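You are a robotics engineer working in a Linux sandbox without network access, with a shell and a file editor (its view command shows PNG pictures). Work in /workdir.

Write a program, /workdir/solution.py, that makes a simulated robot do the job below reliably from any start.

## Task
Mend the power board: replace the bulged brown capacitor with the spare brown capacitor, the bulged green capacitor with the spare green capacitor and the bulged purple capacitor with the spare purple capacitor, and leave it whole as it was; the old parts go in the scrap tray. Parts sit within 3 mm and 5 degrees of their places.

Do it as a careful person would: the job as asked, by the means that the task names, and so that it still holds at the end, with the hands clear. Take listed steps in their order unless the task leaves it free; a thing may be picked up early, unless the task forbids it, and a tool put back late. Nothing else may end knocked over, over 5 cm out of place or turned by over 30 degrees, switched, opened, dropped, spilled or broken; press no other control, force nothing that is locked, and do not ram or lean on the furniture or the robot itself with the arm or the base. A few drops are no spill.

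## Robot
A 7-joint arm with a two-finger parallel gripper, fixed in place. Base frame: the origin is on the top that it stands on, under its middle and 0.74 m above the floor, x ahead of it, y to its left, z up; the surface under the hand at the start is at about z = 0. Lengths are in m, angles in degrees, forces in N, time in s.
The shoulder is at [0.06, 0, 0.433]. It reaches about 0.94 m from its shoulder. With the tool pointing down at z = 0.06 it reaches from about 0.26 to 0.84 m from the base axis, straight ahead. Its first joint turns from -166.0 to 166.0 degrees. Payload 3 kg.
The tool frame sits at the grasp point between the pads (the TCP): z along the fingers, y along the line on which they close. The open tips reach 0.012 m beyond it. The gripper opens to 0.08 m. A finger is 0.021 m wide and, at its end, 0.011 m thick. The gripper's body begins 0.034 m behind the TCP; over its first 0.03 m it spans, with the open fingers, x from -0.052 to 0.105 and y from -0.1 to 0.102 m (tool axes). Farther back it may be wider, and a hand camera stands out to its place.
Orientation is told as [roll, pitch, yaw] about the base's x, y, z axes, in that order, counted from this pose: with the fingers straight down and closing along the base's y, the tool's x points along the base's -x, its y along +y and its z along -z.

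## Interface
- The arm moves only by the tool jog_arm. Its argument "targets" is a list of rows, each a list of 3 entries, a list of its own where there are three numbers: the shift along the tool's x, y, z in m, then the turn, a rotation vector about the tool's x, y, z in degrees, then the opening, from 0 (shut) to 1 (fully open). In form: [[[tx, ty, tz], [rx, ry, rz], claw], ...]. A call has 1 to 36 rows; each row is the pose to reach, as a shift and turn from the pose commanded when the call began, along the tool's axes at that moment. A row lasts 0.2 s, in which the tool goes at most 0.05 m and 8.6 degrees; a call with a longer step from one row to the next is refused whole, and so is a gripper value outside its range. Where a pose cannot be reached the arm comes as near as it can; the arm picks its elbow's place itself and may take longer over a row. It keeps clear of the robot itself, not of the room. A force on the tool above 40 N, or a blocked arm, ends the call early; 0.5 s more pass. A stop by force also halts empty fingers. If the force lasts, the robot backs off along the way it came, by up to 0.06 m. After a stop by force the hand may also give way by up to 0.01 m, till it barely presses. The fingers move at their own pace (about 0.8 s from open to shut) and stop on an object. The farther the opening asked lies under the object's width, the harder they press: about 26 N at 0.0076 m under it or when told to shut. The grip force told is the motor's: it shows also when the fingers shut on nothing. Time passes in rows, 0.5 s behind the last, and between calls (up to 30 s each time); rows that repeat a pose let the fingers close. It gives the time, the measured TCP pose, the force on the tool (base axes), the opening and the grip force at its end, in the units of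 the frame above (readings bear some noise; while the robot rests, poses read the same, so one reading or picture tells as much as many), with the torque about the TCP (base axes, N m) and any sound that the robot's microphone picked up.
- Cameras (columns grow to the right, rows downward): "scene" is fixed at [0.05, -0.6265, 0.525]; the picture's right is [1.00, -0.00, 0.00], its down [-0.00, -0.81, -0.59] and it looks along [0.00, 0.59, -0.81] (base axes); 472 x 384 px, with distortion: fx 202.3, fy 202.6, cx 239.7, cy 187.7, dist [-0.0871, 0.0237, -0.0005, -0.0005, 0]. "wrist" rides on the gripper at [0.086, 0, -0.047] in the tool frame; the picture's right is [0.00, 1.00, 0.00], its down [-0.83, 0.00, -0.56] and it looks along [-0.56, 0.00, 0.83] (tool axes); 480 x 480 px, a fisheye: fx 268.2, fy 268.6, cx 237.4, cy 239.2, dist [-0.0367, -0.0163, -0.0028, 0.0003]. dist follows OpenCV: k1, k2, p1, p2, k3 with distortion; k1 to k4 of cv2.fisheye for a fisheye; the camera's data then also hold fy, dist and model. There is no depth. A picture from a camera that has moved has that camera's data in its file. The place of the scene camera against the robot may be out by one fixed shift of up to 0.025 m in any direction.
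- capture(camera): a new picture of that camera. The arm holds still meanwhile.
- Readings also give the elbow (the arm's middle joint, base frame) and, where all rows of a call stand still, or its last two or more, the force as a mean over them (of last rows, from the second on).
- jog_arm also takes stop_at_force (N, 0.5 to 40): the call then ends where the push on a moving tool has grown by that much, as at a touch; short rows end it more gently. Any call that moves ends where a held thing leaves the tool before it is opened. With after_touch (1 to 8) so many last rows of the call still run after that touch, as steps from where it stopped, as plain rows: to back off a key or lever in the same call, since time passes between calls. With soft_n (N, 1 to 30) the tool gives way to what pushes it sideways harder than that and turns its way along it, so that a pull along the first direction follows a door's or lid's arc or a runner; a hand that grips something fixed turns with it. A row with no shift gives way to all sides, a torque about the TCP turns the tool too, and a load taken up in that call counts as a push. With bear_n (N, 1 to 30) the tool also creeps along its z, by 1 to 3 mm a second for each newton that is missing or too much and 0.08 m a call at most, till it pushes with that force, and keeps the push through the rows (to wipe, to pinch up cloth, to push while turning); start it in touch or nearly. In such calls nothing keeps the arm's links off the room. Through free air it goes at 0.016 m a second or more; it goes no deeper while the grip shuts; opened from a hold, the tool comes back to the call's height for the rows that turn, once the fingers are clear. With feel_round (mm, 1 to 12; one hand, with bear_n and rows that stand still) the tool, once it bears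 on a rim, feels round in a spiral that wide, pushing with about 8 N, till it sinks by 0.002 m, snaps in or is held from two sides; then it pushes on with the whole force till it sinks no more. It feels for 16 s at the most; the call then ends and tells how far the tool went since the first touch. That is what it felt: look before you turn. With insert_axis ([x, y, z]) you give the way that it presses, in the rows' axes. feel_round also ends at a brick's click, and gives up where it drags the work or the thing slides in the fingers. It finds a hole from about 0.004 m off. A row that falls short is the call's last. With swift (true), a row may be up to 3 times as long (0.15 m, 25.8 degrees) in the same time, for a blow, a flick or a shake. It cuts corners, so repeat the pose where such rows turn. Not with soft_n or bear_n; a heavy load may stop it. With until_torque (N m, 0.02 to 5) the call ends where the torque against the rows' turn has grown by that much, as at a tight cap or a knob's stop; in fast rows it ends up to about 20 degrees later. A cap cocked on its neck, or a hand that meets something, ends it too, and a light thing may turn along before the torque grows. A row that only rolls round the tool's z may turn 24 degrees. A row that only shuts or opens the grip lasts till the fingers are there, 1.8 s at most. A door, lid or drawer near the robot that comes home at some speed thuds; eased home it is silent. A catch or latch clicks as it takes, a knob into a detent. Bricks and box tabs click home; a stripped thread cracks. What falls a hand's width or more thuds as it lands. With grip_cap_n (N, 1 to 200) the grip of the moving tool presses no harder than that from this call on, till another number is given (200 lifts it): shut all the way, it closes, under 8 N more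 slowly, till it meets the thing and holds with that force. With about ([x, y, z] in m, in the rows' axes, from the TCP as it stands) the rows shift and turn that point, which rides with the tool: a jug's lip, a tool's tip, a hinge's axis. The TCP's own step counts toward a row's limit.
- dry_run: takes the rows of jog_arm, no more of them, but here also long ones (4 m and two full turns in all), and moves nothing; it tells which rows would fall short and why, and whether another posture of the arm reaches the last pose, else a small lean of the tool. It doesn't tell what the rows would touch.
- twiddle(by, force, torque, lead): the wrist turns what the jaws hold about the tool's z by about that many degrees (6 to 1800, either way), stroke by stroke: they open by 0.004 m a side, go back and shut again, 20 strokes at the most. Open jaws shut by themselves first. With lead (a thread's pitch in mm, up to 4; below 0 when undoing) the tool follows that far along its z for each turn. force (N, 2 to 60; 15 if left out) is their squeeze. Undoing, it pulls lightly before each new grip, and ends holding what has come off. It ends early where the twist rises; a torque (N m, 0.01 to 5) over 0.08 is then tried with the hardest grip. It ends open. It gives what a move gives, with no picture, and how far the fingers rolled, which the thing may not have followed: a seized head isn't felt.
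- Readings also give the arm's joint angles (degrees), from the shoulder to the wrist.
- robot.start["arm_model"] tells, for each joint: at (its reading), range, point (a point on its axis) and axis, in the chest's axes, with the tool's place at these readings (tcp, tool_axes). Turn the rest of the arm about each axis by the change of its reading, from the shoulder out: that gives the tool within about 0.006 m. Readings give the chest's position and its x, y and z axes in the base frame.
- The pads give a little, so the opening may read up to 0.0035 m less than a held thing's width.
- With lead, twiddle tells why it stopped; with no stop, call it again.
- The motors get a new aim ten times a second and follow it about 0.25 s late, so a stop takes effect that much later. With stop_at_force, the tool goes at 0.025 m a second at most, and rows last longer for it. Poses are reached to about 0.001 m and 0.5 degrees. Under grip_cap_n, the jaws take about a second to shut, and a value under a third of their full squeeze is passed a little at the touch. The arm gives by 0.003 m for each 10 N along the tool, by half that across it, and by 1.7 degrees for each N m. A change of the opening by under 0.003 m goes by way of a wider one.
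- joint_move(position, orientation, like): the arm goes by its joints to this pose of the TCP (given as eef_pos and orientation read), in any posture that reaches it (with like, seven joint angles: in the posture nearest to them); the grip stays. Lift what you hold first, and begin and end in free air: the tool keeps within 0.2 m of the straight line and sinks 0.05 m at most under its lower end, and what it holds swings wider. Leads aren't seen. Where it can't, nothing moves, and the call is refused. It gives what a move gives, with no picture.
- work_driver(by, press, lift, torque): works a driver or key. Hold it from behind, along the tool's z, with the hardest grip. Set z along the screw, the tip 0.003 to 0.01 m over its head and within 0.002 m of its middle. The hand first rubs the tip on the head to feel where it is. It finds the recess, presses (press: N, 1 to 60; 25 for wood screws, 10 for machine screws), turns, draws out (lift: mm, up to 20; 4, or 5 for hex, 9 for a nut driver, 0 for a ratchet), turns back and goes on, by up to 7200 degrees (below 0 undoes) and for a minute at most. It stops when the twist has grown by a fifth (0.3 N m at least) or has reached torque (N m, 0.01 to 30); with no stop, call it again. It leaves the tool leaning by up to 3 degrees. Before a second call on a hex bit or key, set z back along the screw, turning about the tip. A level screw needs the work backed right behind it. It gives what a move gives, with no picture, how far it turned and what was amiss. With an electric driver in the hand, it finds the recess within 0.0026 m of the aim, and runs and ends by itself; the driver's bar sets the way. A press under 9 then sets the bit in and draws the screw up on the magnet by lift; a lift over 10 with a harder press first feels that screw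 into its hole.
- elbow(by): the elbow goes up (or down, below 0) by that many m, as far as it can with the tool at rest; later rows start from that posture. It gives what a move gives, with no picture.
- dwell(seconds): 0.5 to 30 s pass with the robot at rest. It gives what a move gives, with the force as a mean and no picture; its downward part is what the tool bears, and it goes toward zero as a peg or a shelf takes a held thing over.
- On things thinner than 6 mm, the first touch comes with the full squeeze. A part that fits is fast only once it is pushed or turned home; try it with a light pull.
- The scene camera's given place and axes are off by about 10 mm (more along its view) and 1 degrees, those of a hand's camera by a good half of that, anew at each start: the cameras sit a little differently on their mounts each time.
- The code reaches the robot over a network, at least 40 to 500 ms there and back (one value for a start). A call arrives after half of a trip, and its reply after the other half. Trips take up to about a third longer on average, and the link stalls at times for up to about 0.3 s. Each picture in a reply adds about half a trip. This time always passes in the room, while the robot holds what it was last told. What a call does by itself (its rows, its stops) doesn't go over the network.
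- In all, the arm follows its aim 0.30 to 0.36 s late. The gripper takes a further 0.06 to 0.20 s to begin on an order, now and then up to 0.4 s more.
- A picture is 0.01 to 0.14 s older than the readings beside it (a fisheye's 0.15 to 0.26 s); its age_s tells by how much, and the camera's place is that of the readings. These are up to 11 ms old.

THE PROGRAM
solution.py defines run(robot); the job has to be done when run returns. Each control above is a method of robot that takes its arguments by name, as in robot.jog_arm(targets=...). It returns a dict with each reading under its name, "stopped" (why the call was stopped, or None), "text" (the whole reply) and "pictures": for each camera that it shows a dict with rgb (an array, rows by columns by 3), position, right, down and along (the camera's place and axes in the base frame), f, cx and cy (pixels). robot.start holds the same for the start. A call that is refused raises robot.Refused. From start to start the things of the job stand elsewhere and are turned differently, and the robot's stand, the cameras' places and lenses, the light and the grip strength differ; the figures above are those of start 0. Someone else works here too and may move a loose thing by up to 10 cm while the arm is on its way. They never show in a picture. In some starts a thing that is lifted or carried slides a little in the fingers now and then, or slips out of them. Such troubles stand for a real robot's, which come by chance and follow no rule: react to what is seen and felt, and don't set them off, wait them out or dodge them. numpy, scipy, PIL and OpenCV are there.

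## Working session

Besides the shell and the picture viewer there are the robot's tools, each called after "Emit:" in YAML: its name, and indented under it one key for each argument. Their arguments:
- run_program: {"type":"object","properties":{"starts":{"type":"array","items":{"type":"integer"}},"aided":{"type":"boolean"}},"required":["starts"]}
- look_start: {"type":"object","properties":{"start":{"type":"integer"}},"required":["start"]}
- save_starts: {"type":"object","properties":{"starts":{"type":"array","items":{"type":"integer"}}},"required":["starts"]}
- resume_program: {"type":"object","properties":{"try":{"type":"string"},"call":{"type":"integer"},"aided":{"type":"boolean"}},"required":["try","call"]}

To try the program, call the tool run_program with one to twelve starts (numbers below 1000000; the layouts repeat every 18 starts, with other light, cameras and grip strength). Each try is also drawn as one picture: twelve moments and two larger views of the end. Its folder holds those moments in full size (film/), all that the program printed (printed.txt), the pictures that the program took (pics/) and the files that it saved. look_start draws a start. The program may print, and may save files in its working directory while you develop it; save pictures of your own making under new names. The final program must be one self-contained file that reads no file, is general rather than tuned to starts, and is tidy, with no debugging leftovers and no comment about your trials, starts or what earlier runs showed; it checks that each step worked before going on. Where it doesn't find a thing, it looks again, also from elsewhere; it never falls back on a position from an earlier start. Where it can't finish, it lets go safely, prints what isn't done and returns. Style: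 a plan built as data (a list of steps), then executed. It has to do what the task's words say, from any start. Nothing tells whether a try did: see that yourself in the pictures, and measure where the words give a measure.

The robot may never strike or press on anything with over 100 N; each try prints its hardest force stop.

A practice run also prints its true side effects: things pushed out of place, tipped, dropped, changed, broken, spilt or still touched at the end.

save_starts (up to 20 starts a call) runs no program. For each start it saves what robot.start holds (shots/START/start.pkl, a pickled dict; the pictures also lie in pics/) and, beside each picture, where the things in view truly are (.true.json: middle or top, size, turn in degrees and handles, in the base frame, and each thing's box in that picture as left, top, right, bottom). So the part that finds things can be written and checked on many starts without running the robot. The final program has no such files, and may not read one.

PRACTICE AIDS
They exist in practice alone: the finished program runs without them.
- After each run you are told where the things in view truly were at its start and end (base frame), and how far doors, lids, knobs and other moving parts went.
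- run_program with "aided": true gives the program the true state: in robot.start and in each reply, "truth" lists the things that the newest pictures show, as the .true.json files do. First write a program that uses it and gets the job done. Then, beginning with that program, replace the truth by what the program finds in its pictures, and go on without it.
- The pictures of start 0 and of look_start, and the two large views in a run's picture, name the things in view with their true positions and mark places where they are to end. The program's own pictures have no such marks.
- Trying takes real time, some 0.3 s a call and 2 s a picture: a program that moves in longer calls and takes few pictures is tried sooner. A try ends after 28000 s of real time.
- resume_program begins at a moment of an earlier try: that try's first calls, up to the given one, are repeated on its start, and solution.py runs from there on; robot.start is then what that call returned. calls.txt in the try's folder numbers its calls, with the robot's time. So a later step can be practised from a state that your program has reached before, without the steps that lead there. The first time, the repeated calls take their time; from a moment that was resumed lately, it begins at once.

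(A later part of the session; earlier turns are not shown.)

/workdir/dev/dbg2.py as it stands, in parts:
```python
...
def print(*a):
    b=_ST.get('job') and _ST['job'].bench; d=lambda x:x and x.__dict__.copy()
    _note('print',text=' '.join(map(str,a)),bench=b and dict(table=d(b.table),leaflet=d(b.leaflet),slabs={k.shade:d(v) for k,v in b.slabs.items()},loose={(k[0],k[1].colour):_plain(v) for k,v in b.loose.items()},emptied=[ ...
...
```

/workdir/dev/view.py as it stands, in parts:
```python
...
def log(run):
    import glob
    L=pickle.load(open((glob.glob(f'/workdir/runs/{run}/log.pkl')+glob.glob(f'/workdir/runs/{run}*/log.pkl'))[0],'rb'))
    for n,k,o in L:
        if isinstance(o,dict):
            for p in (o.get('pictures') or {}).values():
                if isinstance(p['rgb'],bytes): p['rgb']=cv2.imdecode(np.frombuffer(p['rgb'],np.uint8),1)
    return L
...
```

Emit:
run_program:
  starts: [2000,2001,2002,2003,2004,2005,2006,2007,2008,2009,2010,2011]
  aided: true

```text
start 2000: the program ran to its end; ended at 671 s after 576 calls; force stops 0; side effects: none; picture: runs/048_start2000/film.png
truly, at the start (base frame, m): dead power board middle [0.304, -0.003, 0.031], turned -19.0 degrees; spare brown capacitor middle [0.698, -0.089, 0.009], turned 180.0 degrees; spare green capacitor middle [0.484, -0.149, 0.023], turned -55.0 degrees; spare purple capacitor middle [0.632, -0.053, 0.006], turned -173.0 degrees; bulged brown capacitor middle [0.264, -0.028, 0.045], turned -19.0 degrees; bulged green capacitor middle [0.349, -0.016, 0.041], turned -19.0 degrees; bulged purple capacitor middle [0.368, -0.063, 0.039], turned -19.0 degrees; scrap top [0.57, 0.069, 0.004], turned -24.0 degrees; spares tray middle [0.552, -0.136,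 0.007], turned 6.0 degrees
truly, at the end (base frame, m): dead power board middle [0.304, -0.003, 0.031], turned -19.0 degrees; spare brown capacitor middle [0.264, -0.028, 0.043], turned -19.0 degrees; spare green capacitor middle [0.348, -0.016, 0.04], turned -19.0 degrees; spare purple capacitor middle [0.368, -0.063, 0.038], turned -19.0 degrees; bulged brown capacitor middle [0.572, 0.048, 0.013], turned -151.0 degrees; bulged green capacitor middle [0.525, 0.077, 0.012], turned 119.0 degrees; scrap top [0.57, 0.069, 0.004], turned -24.0 degrees; scrap tray middle [0.57, 0.069, 0.014], turned -24.0 degrees; spares tray middle [0.553, -0.136, 0.007], turned 5.0 degrees; orange plug middle [0.216, 0.228, 0.009], turned 0.0 degrees; repair leaflet middle [0.472, 0.301, 0.133], turned -5.0 degrees; red plug middle [0.181, 0.228, 0.009], turned 0.0 degrees; purple plug middle [0.146, 0.228, 0.009], turned 0.0 degrees; pink plug middle [0.111, 0.228, 0.009], turned 0.0 degrees; orange lead middle [0.216, 0.341, 0.006]; red lead middle [0.181, 0.341, 0.006]
12 of 12 cpu 63 MB 280 ['the arm finds no clear way there']

start 2001: the program ran to its end; ended at 627 s after 542 calls; force stops 0; side effects: none; picture: runs/048_start2001/film.png
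truly, at the start (base frame, m): dead power board middle [0.233, -0.183, 0.031], turned -46.0 degrees; spare brown capacitor middle [0.2, -0.361, 0.009], turned -30.0 degrees; spare green capacitor middle [0.034, -0.301, 0.008], turned 129.0 degrees; spare purple capacitor middle [0.276, -0.518, 0.006], turned 17.0 degrees; bulged brown capacitor middle [0.186, -0.186, 0.045], turned -46.0 degrees; bulged green capacitor middle [0.267, -0.215, 0.041], turned -46.0 degrees; bulged purple capacitor middle [0.263, -0.265, 0.039], turned -46.0 degrees; scrap top [0.417, -0.323, 0.004], turned -49.0 degrees; repair leaflet middle [0.505, -0.105, 0.133], turned -49.0 degrees; orange lead middle [0.359, 0.124, 0.006]; orange plug middle [0.279, 0.044, 0.009], turned -45.0 degrees; red lead middle [0.334, 0.148, 0.006]; red plug middle [0.254, 0.069, 0.009], turned -45.0 degrees; dusting brush middle [0.681, -0.281, 0.065], turned 135.0 degrees; purple lead middle [0.309, 0.173, 0.006]; purple plug middle [0.229, 0.093, 0.009], turned -45.0 degrees
truly, at the end (base frame, m): dead power board middle [0.233, -0.183, 0.031], turned -46.0 degrees; spare brown capacitor middle [0.186, -0.186, 0.043], turned -46.0 degrees; spare green capacitor middle [0.267, -0.215, 0.04], turned -46.0 degrees; spare purple capacitor middle [0.262, -0.265, 0.038], turned -46.0 degrees; bulged brown capacitor middle [0.452, -0.339, 0.013], turned 120.0 degrees; bulged green capacitor middle [0.406, -0.261, 0.012], turned -82.0 degrees; bulged purple capacitor middle [0.392, -0.326, 0.01], turned 148.0 degrees; scrap top [0.417, -0.323, 0.004], turned -49.0 degrees; repair leaflet middle [0.505, -0.105, 0.133], turned -49.0 degrees; scrap tray middle [0.417, -0.323, 0.014], turned -49.0 degrees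; orange plug middle [0.279, 0.044, 0.009], turned -45.0 degrees; red plug middle [0.254, 0.069, 0.009], turned -45.0 degrees; spares tray middle [0.336, -0.459, 0.007], turned -48.0 degrees; purple plug middle [0.229, 0.093, 0.009], turned -45.0 degrees; pink plug middle [0.204, 0.118, 0.009], turned -45.0 degrees; orange lead middle [0.359, 0.124, 0.006]
12 of 12 cpu 64 MB 282 ['the fingers are empty', 'the spare brown capacitor has slipped out of the fingers']

start 2002: the program ran to its end; ended at 655 s after 506 calls; force stops 0; side effects: none; picture: runs/048_start2002/film.png
truly, at the start (base frame, m): dead power board middle [0.304, -0.046, 0.031], turned 8.0 degrees; spare brown capacitor middle [0.464, 0.087, 0.009], turned -92.0 degrees; spare green capacitor middle [0.538, -0.181, 0.008], turned -151.0 degrees; spare purple capacitor middle [0.458, -0.186, 0.006], turned 157.0 degrees; bulged brown capacitor middle [0.279, -0.085, 0.045], turned 8.0 degrees; bulged green capacitor middle [0.349, -0.038, 0.041], turned 8.0 degrees; bulged purple capacitor middle [0.388, -0.071, 0.039], turned 8.0 degrees; scrap top [0.569, 0.054, 0.004], turned -1.0 degrees; scrap tray middle [0.569, 0.054, 0.014], turned -1.0 degrees; spares tray middle [0.603, -0.078, 0.007], turned 4.0 degrees; repair leaflet middle [0.478, 0.263, 0.133], turned 8.0 degrees; dust blower middle [0.735, 0.213, 0.059], turned -180.0 degrees; dusting brush middle [0.73, 0.283, 0.065], turned 180.0 degrees; swab tube middle [0.805, 0.213, 0.047], turned 0.0 degrees; screen spray middle [0.8, 0.283, 0.062], turned 0.0 degrees
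truly, at the end (base frame, m): dead power board middle [0.304, -0.046, 0.031], turned 8.0 degrees; spare brown capacitor middle [0.279, -0.085, 0.043], turned 8.0 degrees; spare green capacitor middle [0.349, -0.038, 0.04], turned 8.0 degrees; spare purple capacitor middle [0.387, -0.071, 0.038], turned 8.0 degrees; bulged brown capacitor middle [0.569, 0.039, 0.013], turned 121.0 degrees; bulged green capacitor middle [0.525, 0.079, 0.012], turned 29.0 degrees; scrap top [0.569, 0.054, 0.004], turned -1.0 degrees; scrap tray middle [0.569, 0.054, 0.014], turned -1.0 degrees; spares tray middle [0.603, -0.077, 0.007], turned 4.0 degrees; repair leaflet middle [0.478, 0.263, 0.133], turned 8.0 degrees; orange plug middle [0.216, 0.228, 0.009], turned 0.0 degrees; red plug middle [0.181, 0.228, 0.009], turned 0.0 degrees; purple plug middle [0.146, 0.228, 0.009], turned 0.0 degrees; pink plug middle [0.111, 0.228, 0.009], turned 0.0 degrees
12 of 12 cpu 59 MB 278 ['the spare green capacitor is no longer where it was']

start 2003: the program ran to its end; ended at 787 s after 505 calls; force stops 0; side effects: none; picture: runs/048_start2003/film.png
truly, at the start (base frame, m): dead power board middle [0.297, 0.108, 0.031], turned -24.0 degrees; spare brown capacitor middle [0.459, -0.021, 0.009], turned -19.0 degrees; spare purple capacitor middle [0.422, -0.048, 0.006], turned -91.0 degrees; bulged brown capacitor middle [0.255, 0.087, 0.045], turned -24.0 degrees; bulged green capacitor middle [0.34, 0.091, 0.041], turned -24.0 degrees; bulged purple capacitor middle [0.356, 0.043, 0.039], turned -24.0 degrees; scrap top [0.589, 0.175, 0.004], turned -9.0 degrees; repair leaflet middle [0.475, 0.38, 0.133], turned 5.0 degrees; orange plug middle [0.216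, 0.328, 0.009], turned 0.0 degrees; red plug middle [0.181, 0.328, 0.009], turned 0.0 degrees; orange lead middle [0.216, 0.441, 0.006]; red lead middle [0.181, 0.441, 0.006]; purple plug middle [0.146, 0.328, 0.009], turned 0.0 degrees; purple lead middle [0.146, 0.441, 0.006]; pink plug middle [0.111, 0.328, 0.009], turned 0.0 degrees; orange plug middle [0.216, 0.554, 0.009], turned 0.0 degrees
truly, at the end (base frame, m): dead power board middle [0.297, 0.108, 0.031], turned -23.0 degrees; spare brown capacitor middle [0.256, 0.087, 0.043], turned -23.0 degrees; spare green capacitor middle [0.34, 0.091, 0.04], turned -23.0 degrees; spare purple capacitor middle [0.356, 0.043, 0.038], turned -24.0 degrees; bulged brown capacitor middle [0.615, 0.156, 0.013], turned -148.0 degrees; bulged green capacitor middle [0.551, 0.181, 0.012], turned 120.0 degrees; scrap top [0.589, 0.175, 0.004], turned -9.0 degrees; spares tray middle [0.562, 0.012, 0.007], turned 5.0 degrees; orange plug middle [0.216, 0.328, 0.009], turned 0.0 degrees; scrap tray middle [0.589, 0.175, 0.014], turned -9.0 degrees; repair leaflet middle [0.475, 0.38, 0.133], turned 5.0 degrees; red plug middle [0.181, 0.328, 0.009], turned 0.0 degrees; purple plug middle [0.146, 0.328, 0.009], turned 0.0 degrees; pink plug middle [0.111, 0.328, 0.009], turned 0.0 degrees; white plug middle [0.076, 0.328, 0.009], turned 0.0 degrees; orange lead middle [0.216, 0.441, 0.006]
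12 of 12 cpu 57 MB 276 []

start 2004: the program ran to its end; ended at 616 s after 500 calls; force stops 0; side effects: none; picture: runs/048_start2004/film.png
truly, at the start (base frame, m): dead power board middle [0.328, 0.121, 0.031], turned -22.0 degrees; spare brown capacitor middle [0.579, 0.07, 0.009], turned -22.0 degrees; spare green capacitor middle [0.619, -0.068, 0.008], turned 172.0 degrees; spare purple capacitor middle [0.391, -0.031, 0.006], turned -15.0 degrees; bulged brown capacitor middle [0.286, 0.099, 0.045], turned -22.0 degrees; bulged green capacitor middle [0.371, 0.106, 0.041], turned -22.0 degrees; bulged purple capacitor middle [0.389, 0.058, 0.039], turned -22.0 degrees; scrap top [0.599, 0.162, 0.004], turned 2.0 degrees; spares tray middle [0.555, 0.003, 0.007], turned 0.0 degrees; scrap tray middle [0.599, 0.162, 0.014], turned 2.0 degrees
truly, at the end (base frame, m): dead power board middle [0.328, 0.121, 0.031], turned -22.0 degrees; spare brown capacitor middle [0.287, 0.099, 0.043], turned -22.0 degrees; spare green capacitor middle [0.371, 0.106, 0.04], turned -22.0 degrees; spare purple capacitor middle [0.388, 0.058, 0.038], turned -22.0 degrees; bulged brown capacitor middle [0.608, 0.145, 0.013], turned -149.0 degrees; bulged green capacitor middle [0.557, 0.185, 0.012], turned 29.0 degrees; bulged purple capacitor middle [0.622, 0.178, 0.01], turned 66.0 degrees; scrap top [0.599, 0.162, 0.004], turned 2.0 degrees; spares tray middle [0.555, 0.003, 0.007], turned 0.0 degrees; scrap tray middle [0.599, 0.162, 0.014], turned 2.0 degrees; repair leaflet middle [0.483, 0.386, 0.133], turned 4.0 degrees; orange plug middle [0.216, 0.328, 0.009], turned 0.0 degrees; red plug middle [0.181, 0.328, 0.009], turned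 0.0 degrees; purple plug middle [0.146, 0.328, 0.009], turned 0.0 degrees; pink plug middle [0.111, 0.328, 0.009], turned 0.0 degrees; orange lead middle [0.216, 0.441, 0.006]
12 of 12 cpu 56 MB 278 []

start 2005: the program ran to its end; ended at 774 s after 546 calls; force stops 0; side effects: none; picture: runs/048_start2005/film.png
truly, at the start (base frame, m): dead power board middle [0.298, 0.02, 0.031], turned -13.0 degrees; spare brown capacitor middle [0.697, -0.048, 0.009], turned -95.0 degrees; spare green capacitor middle [0.68, -0.182, 0.008], turned -118.0 degrees; spare purple capacitor middle [0.778, -0.008, 0.007], turned -16.0 degrees; bulged brown capacitor middle [0.26, -0.008, 0.045], turned -13.0 degrees; bulged green capacitor middle [0.343, 0.012, 0.041], turned -13.0 degrees; bulged purple capacitor middle [0.368, -0.033, 0.039], turned -13.0 degrees; scrap top [0.526, 0.048, 0.004], turned 13.0 degrees; repair leaflet middle [0.472, 0.282, 0.133], turned 6.0 degrees; orange lead middle [0.216, 0.341, 0.006]; orange plug middle [0.216, 0.454, 0.009], turned 0.0 degrees; red lead middle [0.181, 0.341, 0.006]; dusting brush middle [0.73, 0.283, 0.065], turned 180.0 degrees; red plug middle [0.181, 0.454, 0.009], turned 0.0 degrees; purple lead middle [0.146, 0.341, 0.006]; dust blower middle [0.735, 0.213, 0.059], turned 180.0 degrees
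truly, at the end (base frame, m): dead power board middle [0.298, 0.02, 0.031], turned -13.0 degrees; spare brown capacitor middle [0.261, -0.008, 0.043], turned -13.0 degrees; spare green capacitor middle [0.343, 0.011, 0.04], turned -13.0 degrees; spare purple capacitor middle [0.367, -0.033, 0.038], turned -13.0 degrees; bulged brown capacitor middle [0.518, 0.009, 0.013], turned 76.0 degrees; bulged green capacitor middle [0.566, 0.051, 0.012], turned -149.0 degrees; bulged purple capacitor middle [0.467, 0.023, 0.01], turned -148.0 degrees; scrap top [0.526, 0.048, 0.004], turned 13.0 degrees; scrap tray middle [0.526, 0.048, 0.014], turned 13.0 degrees; spares tray middle [0.525, -0.095, 0.007], turned -2.0 degrees; orange plug middle [0.216, 0.228, 0.009], turned 0.0 degrees; repair leaflet middle [0.472, 0.282, 0.133], turned 6.0 degrees; red plug middle [0.181, 0.228, 0.009], turned 0.0 degrees; purple plug middle [0.146, 0.228, 0.009], turned 0.0 degrees; pink plug middle [0.111, 0.228, 0.009], turned 0.0 degrees; orange lead middle [0.216, 0.341, 0.006]
12 of 12 cpu 63 MB 278 []

start 2006: the program ran to its end; ended at 660 s after 558 calls; force stops 0; side effects: none; picture: runs/048_start2006/film.png
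truly, at the start (base frame, m): dead power board middle [0.31, 0.024, 0.031], turned 34.0 degrees; spare brown capacitor middle [0.586, -0.118, 0.009], turned -59.0 degrees; spare green capacitor middle [0.531, -0.127, 0.008], turned -117.0 degrees; spare purple capacitor middle [0.709, -0.033, 0.007], turned 149.0 degrees; bulged brown capacitor middle [0.305, -0.022, 0.045], turned 34.0 degrees; bulged green capacitor middle [0.348, 0.051, 0.041], turned 34.0 degrees; bulged purple capacitor middle [0.397, 0.038, 0.039], turned 34.0 degrees; scrap top [0.569, 0.096, 0.004], turned 7.0 degrees; scrap tray middle [0.569, 0.096, 0.014], turned 7.0 degrees; repair leaflet middle [0.472, 0.327, 0.133], turned -4.0 degrees; spares tray middle [0.574, -0.042, 0.007], turned 4.0 degrees; dust blower middle [0.735, 0.263, 0.059], turned 180.0 degrees; dusting brush middle [0.73, 0.333, 0.065], turned 180.0 degrees; swab tube middle [0.805, 0.263, 0.047], turned 0.0 degrees; screen spray middle [0.8, 0.333, 0.062], turned 0.0 degrees
truly, at the end (base frame, m): dead power board middle [0.31, 0.024, 0.031], turned 34.0 degrees; spare brown capacitor middle [0.305, -0.023, 0.043], turned 34.0 degrees; spare green capacitor middle [0.348, 0.051, 0.04], turned 34.0 degrees; spare purple capacitor middle [0.397, 0.038, 0.038], turned 33.0 degrees; bulged brown capacitor middle [0.569, 0.104, 0.013], turned -59.0 degrees; bulged green capacitor middle [0.61, 0.103, 0.012], turned -17.0 degrees; bulged purple capacitor middle [0.532, 0.086, 0.01], turned 15.0 degrees; scrap top [0.569, 0.096, 0.004], turned 7.0 degrees; scrap tray middle [0.569, 0.096, 0.014], turned 7.0 degrees; spares tray middle [0.574, -0.042, 0.007], turned 4.0 degrees; repair leaflet middle [0.472, 0.327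, 0.133], turned -4.0 degrees; orange plug middle [0.216, 0.278, 0.009], turned 0.0 degrees; red plug middle [0.181, 0.278, 0.009], turned 0.0 degrees; purple plug middle [0.146, 0.278, 0.009], turned 0.0 degrees; pink plug middle [0.111, 0.278, 0.009], turned 0.0 degrees; orange lead middle [0.216, 0.391, 0.006]
12 of 12 cpu 66 MB 280 ['the fingers are empty', 'the spare purple capacitor has slipped out of the fingers', 'the spare purple capacitor could not be grasped']

start 2007: the program ran to its end; ended at 534 s after 432 calls; force stops 0; side effects: none; picture: runs/048_start2007/film.png
truly, at the start (base frame, m): dead power board middle [0.3, 0.088, 0.031], turned -4.0 degrees; spare brown capacitor middle [0.506, 0.004, 0.009], turned -36.0 degrees; spare green capacitor middle [0.576, 0.04, 0.023], turned -70.0 degrees; spare purple capacitor middle [0.457, -0.018, 0.006], turned -90.0 degrees; bulged brown capacitor middle [0.268, 0.054, 0.045], turned -4.0 degrees; bulged green capacitor middle [0.346, 0.086, 0.041], turned -4.0 degrees; bulged purple capacitor middle [0.377, 0.046, 0.039], turned -4.0 degrees; scrap top [0.525, 0.175, 0.004], turned 0.0 degrees; repair leaflet middle [0.481, 0.37, 0.133], turned -5.0 degrees; scrap tray middle [0.525, 0.175, 0.014], turned 0.0 degrees; dusting brush middle [0.73, 0.383, 0.065], turned 180.0 degrees; dust blower middle [0.735, 0.313, 0.059], turned 180.0 degrees; orange plug middle [0.216, 0.328, 0.009], turned 0.0 degrees; red plug middle [0.181, 0.328, 0.009], turned 0.0 degrees; orange lead middle [0.216, 0.441, 0.006]; swab tube middle [0.805, 0.313, 0.047], turned 0.0 degrees
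truly, at the end (base frame, m): dead power board middle [0.3, 0.088, 0.031], turned -4.0 degrees; spare brown capacitor middle [0.268, 0.054, 0.043], turned -4.0 degrees; spare green capacitor middle [0.346, 0.086, 0.04], turned -4.0 degrees; spare purple capacitor middle [0.377, 0.046, 0.038], turned -4.0 degrees; bulged brown capacitor middle [0.512, 0.141, 0.013], turned 71.0 degrees; bulged green capacitor middle [0.539, 0.179, 0.012], turned -62.0 degrees; bulged purple capacitor middle [0.498, 0.193, 0.01], turned -71.0 degrees; scrap top [0.525, 0.175, 0.004], turned 0.0 degrees; scrap tray middle [0.525, 0.175, 0.014], turned 0.0 degrees; repair leaflet middle [0.481, 0.37, 0.133], turned -5.0 degrees; orange plug middle [0.216, 0.328, 0.009], turned 0.0 degrees; red plug middle [0.181, 0.328, 0.009], turned 0.0 degrees; spares tray middle [0.605, 0.006, 0.007], turned 1.0 degrees; purple plug middle [0.146, 0.328, 0.009], turned 0.0 degrees; pink plug middle [0.111, 0.328, 0.009], turned 0.0 degrees; white plug middle [0.076, 0.328, 0.009], turned 0.0 degrees
12 of 12 cpu 50 MB 275 []

start 2008: the program ran to its end; ended at 717 s after 495 calls; force stops 0; side effects: none; picture: runs/048_start2008/film.png
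truly, at the start (base frame, m): dead power board middle [0.321, 0.029, 0.031], turned 22.0 degrees; spare brown capacitor middle [0.526, -0.162, 0.009], turned -85.0 degrees; spare green capacitor middle [0.69, -0.095, 0.008], turned -149.0 degrees; spare purple capacitor middle [0.771, -0.044, 0.007], turned -45.0 degrees; bulged brown capacitor middle [0.306, -0.015, 0.045], turned 22.0 degrees; bulged green capacitor middle [0.363, 0.048, 0.041], turned 22.0 degrees; bulged purple capacitor middle [0.409, 0.025, 0.039], turned 22.0 degrees; scrap top [0.598, 0.024, 0.004], turned 168.0 degrees; repair leaflet middle [0.482, 0.296, 0.133], turned -7.0 degrees; dusting brush middle [0.73, 0.283, 0.065], turned 180.0 degrees; orange lead middle [0.216, 0.341, 0.006]; orange plug middle [0.216, 0.228, 0.009], turned 0.0 degrees; red lead middle [0.181, 0.341, 0.006]; dust blower middle [0.735, 0.213, 0.059], turned 180.0 degrees; red plug middle [0.181, 0.228, 0.009], turned 0.0 degrees; purple lead middle [0.146, 0.341, 0.006]
truly, at the end (base frame, m): dead power board middle [0.321, 0.029, 0.031], turned 22.0 degrees; spare brown capacitor middle [0.307, -0.015, 0.043], turned 22.0 degrees; spare green capacitor middle [0.363, 0.048, 0.04], turned 22.0 degrees; spare purple capacitor middle [0.408, 0.025, 0.038], turned 21.0 degrees; bulged brown capacitor middle [0.63, 0.034, 0.013], turned -60.0 degrees; bulged green capacitor middle [0.579, 0.037, 0.012], turned -1.0 degrees; bulged purple capacitor middle [0.617, 0.006, 0.01], turned 63.0 degrees; scrap top [0.599, 0.025, 0.004], turned 168.0 degrees; spares tray middle [0.555, -0.097, 0.007], turned 0.0 degrees; scrap tray middle [0.599, 0.025, 0.014], turned 168.0 degrees; repair leaflet middle [0.482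, 0.296, 0.133], turned -7.0 degrees; orange plug middle [0.216, 0.228, 0.009], turned 0.0 degrees; red plug middle [0.181, 0.228, 0.009], turned 0.0 degrees; purple plug middle [0.146, 0.228, 0.009], turned 0.0 degrees; pink plug middle [0.111, 0.228, 0.009], turned 0.0 degrees; orange lead middle [0.216, 0.341, 0.006]
12 of 12 cpu 57 MB 277 ['the spare brown capacitor is no longer where it was']

start 2009: the program ran to its end; ended at 710 s after 492 calls; force stops 0; side effects: none; picture: runs/048_start2009/film.png
truly, at the start (base frame, m): dead power board middle [0.319, 0.103, 0.031], turned -24.0 degrees; spare brown capacitor middle [0.697, 0.046, 0.009], turned 122.0 degrees; spare green capacitor middle [0.669, -0.079, 0.008], turned 161.0 degrees; spare purple capacitor middle [0.348, -0.067, 0.006], turned 156.0 degrees; bulged brown capacitor middle [0.277, 0.082, 0.045], turned -24.0 degrees; bulged green capacitor middle [0.362, 0.087, 0.041], turned -24.0 degrees; bulged purple capacitor middle [0.378, 0.038, 0.039], turned -24.0 degrees; scrap top [0.591, 0.143, 0.004], turned -19.0 degrees; spares tray middle [0.552, -0.025, 0.007], turned -2.0 degrees; scrap tray middle [0.591, 0.143, 0.014], turned -19.0 degrees
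truly, at the end (base frame, m): dead power board middle [0.319, 0.103, 0.031], turned -24.0 degrees; spare brown capacitor middle [0.277, 0.082, 0.043], turned -24.0 degrees; spare green capacitor middle [0.361, 0.087, 0.04], turned -24.0 degrees; spare purple capacitor middle [0.377, 0.038, 0.038], turned -24.0 degrees; bulged brown capacitor middle [0.609, 0.151, 0.013], turned 166.0 degrees; bulged green capacitor middle [0.56, 0.107, 0.012], turned -108.0 degrees; bulged purple capacitor middle [0.533, 0.148, 0.01], turned 53.0 degrees; scrap top [0.59, 0.141, 0.004], turned -18.0 degrees; spares tray middle [0.552, -0.025, 0.007], turned -2.0 degrees; scrap tray middle [0.59, 0.141, 0.014], turned -18.0 degrees; repair leaflet middle [0.471, 0.385, 0.133], turned 1.0 degrees; orange plug middle [0.216, 0.328, 0.009], turned 0.0 degrees; red plug middle [0.181, 0.328, 0.009], turned 0.0 degrees; purple plug middle [0.146, 0.328, 0.009], turned 0.0 degrees; pink plug middle [0.111, 0.328, 0.009], turned 0.0 degrees; white plug middle [0.076, 0.328, 0.009], turned 0.0 degrees
12 of 12 cpu 53 MB 277 []

start 2010: the program ran to its end; ended at 668 s after 521 calls; force stops 0; side effects: none; picture: runs/048_start2010/film.png
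truly, at the start (base frame, m): dead power board middle [0.276, -0.156, 0.031], turned -77.0 degrees; spare brown capacitor middle [0.419, -0.527, 0.009], turned 133.0 degrees; spare green capacitor middle [0.382, -0.328, 0.023], turned -107.0 degrees; spare purple capacitor middle [0.43, -0.353, 0.006], turned -4.0 degrees; bulged brown capacitor middle [0.234, -0.135, 0.045], turned -77.0 degrees; bulged green capacitor middle [0.289, -0.2, 0.041], turned -77.0 degrees; bulged purple capacitor middle [0.259, -0.242, 0.039], turned -77.0 degrees; scrap top [0.517, -0.274, 0.004], turned -32.0 degrees; repair leaflet middle [0.618, -0.059, 0.133], turned -53.0 degrees; scrap tray middle [0.517, -0.274, 0.014], turned -32.0 degrees; spares tray middle [0.395, -0.39, 0.007], turned -45.0 degrees; orange plug middle [0.385, 0.079, 0.009], turned -45.0 degrees; dust blower middle [0.741, -0.298, 0.059], turned 135.0 degrees; dusting brush middle [0.787, -0.245, 0.065], turned 135.0 degrees; red plug middle [0.36, 0.104, 0.009], turned -45.0 degrees
truly, at the end (base frame, m): dead power board middle [0.276, -0.156, 0.031], turned -77.0 degrees; spare brown capacitor middle [0.234, -0.134, 0.043], turned -77.0 degrees; spare green capacitor middle [0.289, -0.2, 0.04], turned -77.0 degrees; spare purple capacitor middle [0.259, -0.242, 0.038], turned -77.0 degrees; bulged brown capacitor middle [0.505, -0.289, 0.013], turned 134.0 degrees; bulged green capacitor middle [0.469, -0.286, 0.012], turned 79.0 degrees; bulged purple capacitor middle [0.476, -0.252, 0.01], turned 108.0 degrees; scrap top [0.517, -0.274, 0.004], turned -32.0 degrees; spares tray middle [0.394, -0.388, 0.007], turned -45.0 degrees; scrap tray middle [0.517, -0.274, 0.014], turned -32.0 degrees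; orange plug middle [0.385, 0.079, 0.009], turned -45.0 degrees; repair leaflet middle [0.618, -0.059, 0.133], turned -53.0 degrees; red plug middle [0.36, 0.104, 0.009], turned -45.0 degrees; purple plug middle [0.335, 0.129, 0.009], turned -45.0 degrees; pink plug middle [0.31, 0.153, 0.009], turned -45.0 degrees; white plug middle [0.286, 0.178, 0.009], turned -45.0 degrees
12 of 12 cpu 51 MB 275 []

start 2011: the program ran to its end; ended at 569 s after 462 calls; force stops 0; side effects: none; picture: runs/048_start2011/film.png
truly, at the start (base frame, m): dead power board middle [0.279, 0.171, 0.031], turned 20.0 degrees; spare brown capacitor middle [0.568, 0.404, 0.009], turned -145.0 degrees; spare green capacitor middle [0.568, 0.312, 0.008], turned -129.0 degrees; spare purple capacitor middle [0.618, 0.353, 0.007], turned -176.0 degrees; bulged brown capacitor middle [0.263, 0.127, 0.045], turned 20.0 degrees; bulged green capacitor middle [0.321, 0.189, 0.041], turned 20.0 degrees; bulged purple capacitor middle [0.366, 0.165, 0.039], turned 20.0 degrees; scrap top [0.42, 0.42, 0.004], turned 46.0 degrees; repair leaflet middle [0.172, 0.492, 0.133], turned 44.0 degrees; spares tray middle [0.484, 0.293, 0.007], turned 55.0 degrees; scrap tray middle [0.42, 0.42, 0.014], turned 46.0 degrees
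truly, at the end (base frame, m): dead power board middle [0.279, 0.171, 0.031], turned 20.0 degrees; spare brown capacitor middle [0.263, 0.127, 0.043], turned 20.0 degrees; spare green capacitor middle [0.321, 0.189, 0.04], turned 20.0 degrees; spare purple capacitor middle [0.366, 0.165, 0.038], turned 20.0 degrees; bulged brown capacitor middle [0.42, 0.438, 0.013], turned -17.0 degrees; bulged green capacitor middle [0.417, 0.389, 0.012], turned -103.0 degrees; bulged purple capacitor middle [0.454, 0.426, 0.01], turned -165.0 degrees; scrap top [0.42, 0.42, 0.004], turned 46.0 degrees; spares tray middle [0.484, 0.293, 0.007], turned 55.0 degrees; scrap tray middle [0.42, 0.42, 0.014], turned 46.0 degrees; repair leaflet middle [0.172, 0.492, 0.133], turned 44.0 degrees; orange plug middle [0.027, 0.279, 0.009], turned 45.0 degrees; red plug middle [0.002, 0.254, 0.009], turned 45.0 degrees; purple plug middle [-0.023, 0.229, 0.009], turned 45.0 degrees; pink plug middle [-0.047, 0.204, 0.009], turned 45.0 degrees; white plug middle [-0.072, 0.18, 0.009], turned 45.0 degrees
12 of 12 cpu 51 MB 274 []
```

```bash
cd /workdir/dev; cat ../v/evg2.txt | cut -c1-220; python chk.py 048; for r in 2001 2006; do echo "### $r"; python tr.py 048_start$r/ | grep -v "fit_rim\|top_tint\|track \|dry:" | grep -B16 -A14 "fingers are empty" | cut -c1-200; done
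```

```text
226 [0.474 0.361 0.416] [1.275 0.925 1.541] contrast [0.286 0.377 0.378 0.402 0.407] match [0.47  0.571 0.574 0.578 0.584]
('047_start1033/', 821, 'purple') [  0.5   0.6   0.2   0.7 136.    nan   nan   nan] [  0.3   0.4  -1.8   2.7 136.1   nan   nan   nan]
048_start2000 OK {'spares tray': 11} 451:bulged gr slid [-0.  1.  3.]
048_start2001 OK  190:LOST
048_start2002 OK  124:spare gre moved 55
048_start2003 OK {'orange plug': 226}
048_start2004 OK 
048_start2005 OK {'orange plug': 226, 'red plug': 226}
048_start2006 OK  308:bulged gr slid [ 1. -0.  2.] 572:LOST
048_start2007 OK 
048_start2008 OK  179:spare bro moved 65
048_start2009 OK 
048_start2010 OK 
048_start2011 OK 
### 2001
170     fit_can (can(brown [ 447.3 -327.3   12.3] 27) 0.859)
172 >>> Done: put the bulged brown capacitor in the scrap tray
173 == take_spare (brown)
174 == pick_up ((spare brown))
175   c96 t113 jog_a  [ 458.  -333.8   90.5] [  0   5 -90] F [0.  0.1 0.4] op25.8  
177   c98 t116 joint  [ 309.  -393.8   67.3] [ -2   5 -16] F [-0.7  0.  -0.5] op25.8  
178   c99 t118 joint  [ 201.6 -357.6   59.4] [ 0  0 59] F [0.3 1.1 0.7] op25.8  
181   capture
182     fit_can (can(brown [ 201.6 -357.7    8.1] 60) 0.874)
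183   c103 t121 jog_a  [ 201.8 -358.2   43.7] [ 0  0 61] F [-0.7  0.3  0.5] op25.8  
184   c104 t123 jog_a {'stop_at_force': 4.0} [ 200.7 -356.8   14.5] [ 0  0 60] F [-0.7  0.1 -0.2] op25.8  
185   c105 t124 jog_a  [ 200.8 -356.6   14.4] [ 0  0 61] F [-0.3  0.  -0.5] op16.5  
186   c106 t126 jog_a  [ 201.6 -357.1   59.2] [ 0  0 60] F [ 0.7 -0.8 -1.3] op16.5  
187 == stand_spare_up (brown)
188 == lay_at_edge ()
190   c108 t129 joint  [ 185.6 -382.6   59.9] [  2  -1 -37] F [ 0.8 -0.8 -0.2] op0.1  
191 >>> the fingers are empty
192 == recover ()
193 >>> the spare brown capacitor has slipped out of the fingers
195   c110 t131 jog_a  [ 185.6 -382.5   59.7] [  3  -1 -37] F [ 0.3 -0.6  0.3] op0.1  stopped in row 1: the held thing left the tool; the commanded pose is 
196 == take_spare (brown)
197 == pick_up ((spare brown))
198 == inspect ((spare brown) [ 185.6 -382.6   59.9])
200   c112 t133 joint  [ 229.1 -375.1   94.4] [ 0 34  0] F [-0.1  0.5 -1. ] op0.1  
202   capture
204   c116 t137 joint  [ 187.  -370.9   86.6] [0 5 0] F [-0.8 -0.2  0.3] op0.1  
206   capture
207     fit_can (can(brown [ 179.5 -379.7    9.1] 142) 0.814)
209   c119 t140 jog_a  [ 187.  -371.2   86.7] [0 5 0] F [0.  0.4 1. ] op26.0  
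211   c121 t142 joint  [ 179.4 -379.9   59.6] [  0   0 -38] F [-1.   0.1  0. ] op26.0  
214   capture
### 2006
552   capture
553     fit_can (can(purple [531.3  87.7  10.9] 105) 0.842)
555 >>> Done: put the bulged purple capacitor in the scrap tray
556 == take_spare (purple)
557 == pick_up ((spare purple))
558   c361 t430 jog_a  [545.7  90.2  84.8] [0 5 0] F [-0.5  0.1  0. ] op21.1  
560   c363 t434 joint  [706.9 -34.9  59.1] [ 0  0 58] F [ 0.3 -0.4 -0.1] op21.1  
563   capture
564     fit_can (can(purple [707.3 -35.5   7.2] -121) 0.557)
565   c367 t436 jog_a  [707.7 -35.6  44.3] [ 0  0 59] F [-0.2  0.3 -0.7] op21.1  
566   c368 t438 jog_a {'stop_at_force': 4.0} [707.3 -35.5  14.8] [ 0  0 59] F [ 0.3  0.8 -1. ] op21.1  
567   c369 t439 jog_a  [707.2 -35.5  14.8] [ 0  0 59] F [0.4 0.3 0.1] op11.4  
568   c370 t441 jog_a  [706.2 -36.2  59.2] [ 0  0 59] F [-0.2 -1.  -1.1] op11.4  
569 == stand_spare_up (purple)
570 == lay_at_edge ()
572   c372 t445 joint  [ 448.1 -133.9   53.6] [ 0  1 86] F [ 0.8 -0.7 -0.9] op0.0  the held thing left the tool; the commanded pose is now the measured o
573 >>> the fingers are empty
574 == recover ()
575 >>> the spare purple capacitor has slipped out of the fingers
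577   c374 t448 jog_a  [ 452.4 -134.    99. ] [ 0  1 86] F [0.  0.9 1.1] op0.0  
578 == take_spare (purple)
579 == pick_up ((spare purple))
580 == inspect ((spare purple) [ 448.1 -133.9   53.6])
582   c376 t450 joint  [463.8 -99.1  82.6] [11 12 68] F [-0.6  0.2  0. ] op0.0  
583   c377 t452 joint  [478.4 -98.3  88.1] [ 0 34 45] F [-0.2 -0.9 -1. ] op0.0  
585   capture
587   c381 t456 joint  [513.4 -56.5  81.3] [ 0  5 45] F [ 1.  -0.2 -1. ] op0.0  
589   capture
590     fit_can (can(purple [504.3 -70.9   7.1] U) -0.126)
591 == survey (0)
593   c385 t460 joint  [473.7  51.9 361.2] [ 0 28 95] F [0.2 0.7 0.6] op0.0  
```

```bash
cd /workdir/dev; python tr.py 048_start2006/ 590 690 -q| grep -v "fit_rim\|top_tint\|track \|dry:" | cut -c1-200; python - <<'E'
from data import *
for run,a,b,nm in (('048_start2006/',560,680,'spare purple capacitor'),('048_start2001/',182,210,'spare brown capacitor')):
    L=log(run); prev=None
    for i in range(a,b):
        n,k,o=L[i]
        if isinstance(o,dict) and o.get('truth') and 'eef_pos' in o:
            t=[t for t in o['truth'] if t['name']==nm]
            if t and (prev is None or np.linalg.norm(np.array(t[0]['centre'])-prev)>0.002): prev=np.array(t[0]['centre']); print(i,n,o['t'],np.array(o['eef_pos'])*1000,prev*1000,t[0]['yaw'],t[0]['tilt'],o['opening'],o['grip_force'],o.get('heard'))
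    print(L[572 if '2006' in run else 190][2]['text'][:600])
E
```

```text
590     fit_can (can(purple [504.3 -70.9   7.1] U) -0.126)
591 == survey (0)
604 == inspect ((spare purple) [666.2 -69.9   6.5])
613     fit_can (can(purple [664.4 -67.6   7. ] 65) 0.866)
621     fit_can (can(purple [664.5 -67.8   7. ] -115) 0.677)
624 >>> the spare purple capacitor could not be grasped
625 == recover ()
628 == take_spare (purple)
629 == pick_up ((spare purple))
630 == inspect ((spare purple) [664.4 -67.6   7. ])
639     fit_can (can(purple [664.2 -67.6   7.3] 66) 0.865)
641 == drags ((spare purple))
648     fit_can (can(purple [663.7 -67.7   7.3] -117) 0.913)
653 == inspect ((spare purple) [694.3 -59.2   7.3])
662     fit_can (can(purple [683.6 -58.    6.8] 65) 0.881)
671     fit_can (can(purple [683.7 -57.9   6.8] -115) 0.624)
676 == stand_spare_up (purple)
677 == lay_at_edge ()
683     track_edge [-0.  -2.5 -0. ]
688 == take_by_top ((spare purple))
689 == find_stripe ((spare purple))
560 joint_move 433.7 [706.9 -34.9  59.1] [709. -33.   7.] 149.0 90 0.0211 0.1 None
568 jog_arm 441.2 [706.2 -36.2  59.2] [708. -33.  51.] 149.0 90 0.0114 34.9 None
572 joint_move 444.8 [ 448.1 -133.9   53.6] [666. -65.   7.] 155.0 90 0.0 27.2 None
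651 jog_arm 510.0 [694.3 -52.3  24.9] [685. -55.   6.] -21.0 90 0.0 27.2 None
675 jog_arm 533.5 [683.3 -57.   60. ] [684. -55.  52.] -21.0 89 0.0116 34.6 None
679 joint_move 537.5 [ 409.3 -130.6   59.4] [ 409. -128.   52.] 4.0 89 0.0116 35.3 None
t: 444.8
eef_pos: [0.4481, -0.1339, 0.0536]
orientation: [-0.3, 0.7, 86.4]
contact_force: [0.8, -0.7, -0.9]
torque: [0.03, 0.04, 0.05]
opening: 0.0
grip_force: 27.2
joint angles: [-19.3, 34.8, -1.5, 146.5, -10.4, -1.8, -96.6]
elbow: [0.2946, -0.0848, 0.6463]
chest position: [-0.0003, -0.0001, 0.4329]
chest axes: [[1.0, -0.0002, 0.0], [0.0002, 1.0, 0.0], [0.0, 0.0, 1.0]]
stopped: the held thing left the tool; the commanded pose is now the measured one
183 jog_arm 120.7 [ 201.8 -358.2   43.7] [ 200. -361.    9.] -30.0 90 0.0258 0.1 None
186 jog_arm 125.6 [ 201.6 -357.1   59.2] [ 200. -360.   54.] -29.0 90 0.0165 33.1 None
190 joint_move 128.9 [ 185.6 -382.6   59.9] [ 181. -380.   11.] -129.0 80 0.0001 6.8 None
194 dwell 130.1 [ 185.6 -382.6   59.8] [ 177. -378.    9.] -129.0 90 0.0001 25.9 None
t: 128.9
eef_pos: [0.1856, -0.3826, 0.0599]
orientation: [2.5, -1.3, -37.1]
contact_force: [0.8, -0.8, -0.2]
torque: [0.0, 0.0, 0.01]
opening: 0.0001
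grip_force: 6.8
joint angles: [-82.6, 33.5, 4.9, 147.5, -19.4, -0.2, -22.1]
elbow: [0.0982, -0.2405, 0.6538]
chest position: [0.0001, 0.0001, 0.4329]
chest axes: [[1.0, 0.0, 0.0], [0.0, 1.0, 0.0], [0.0, 0.0, 1.0]]
```

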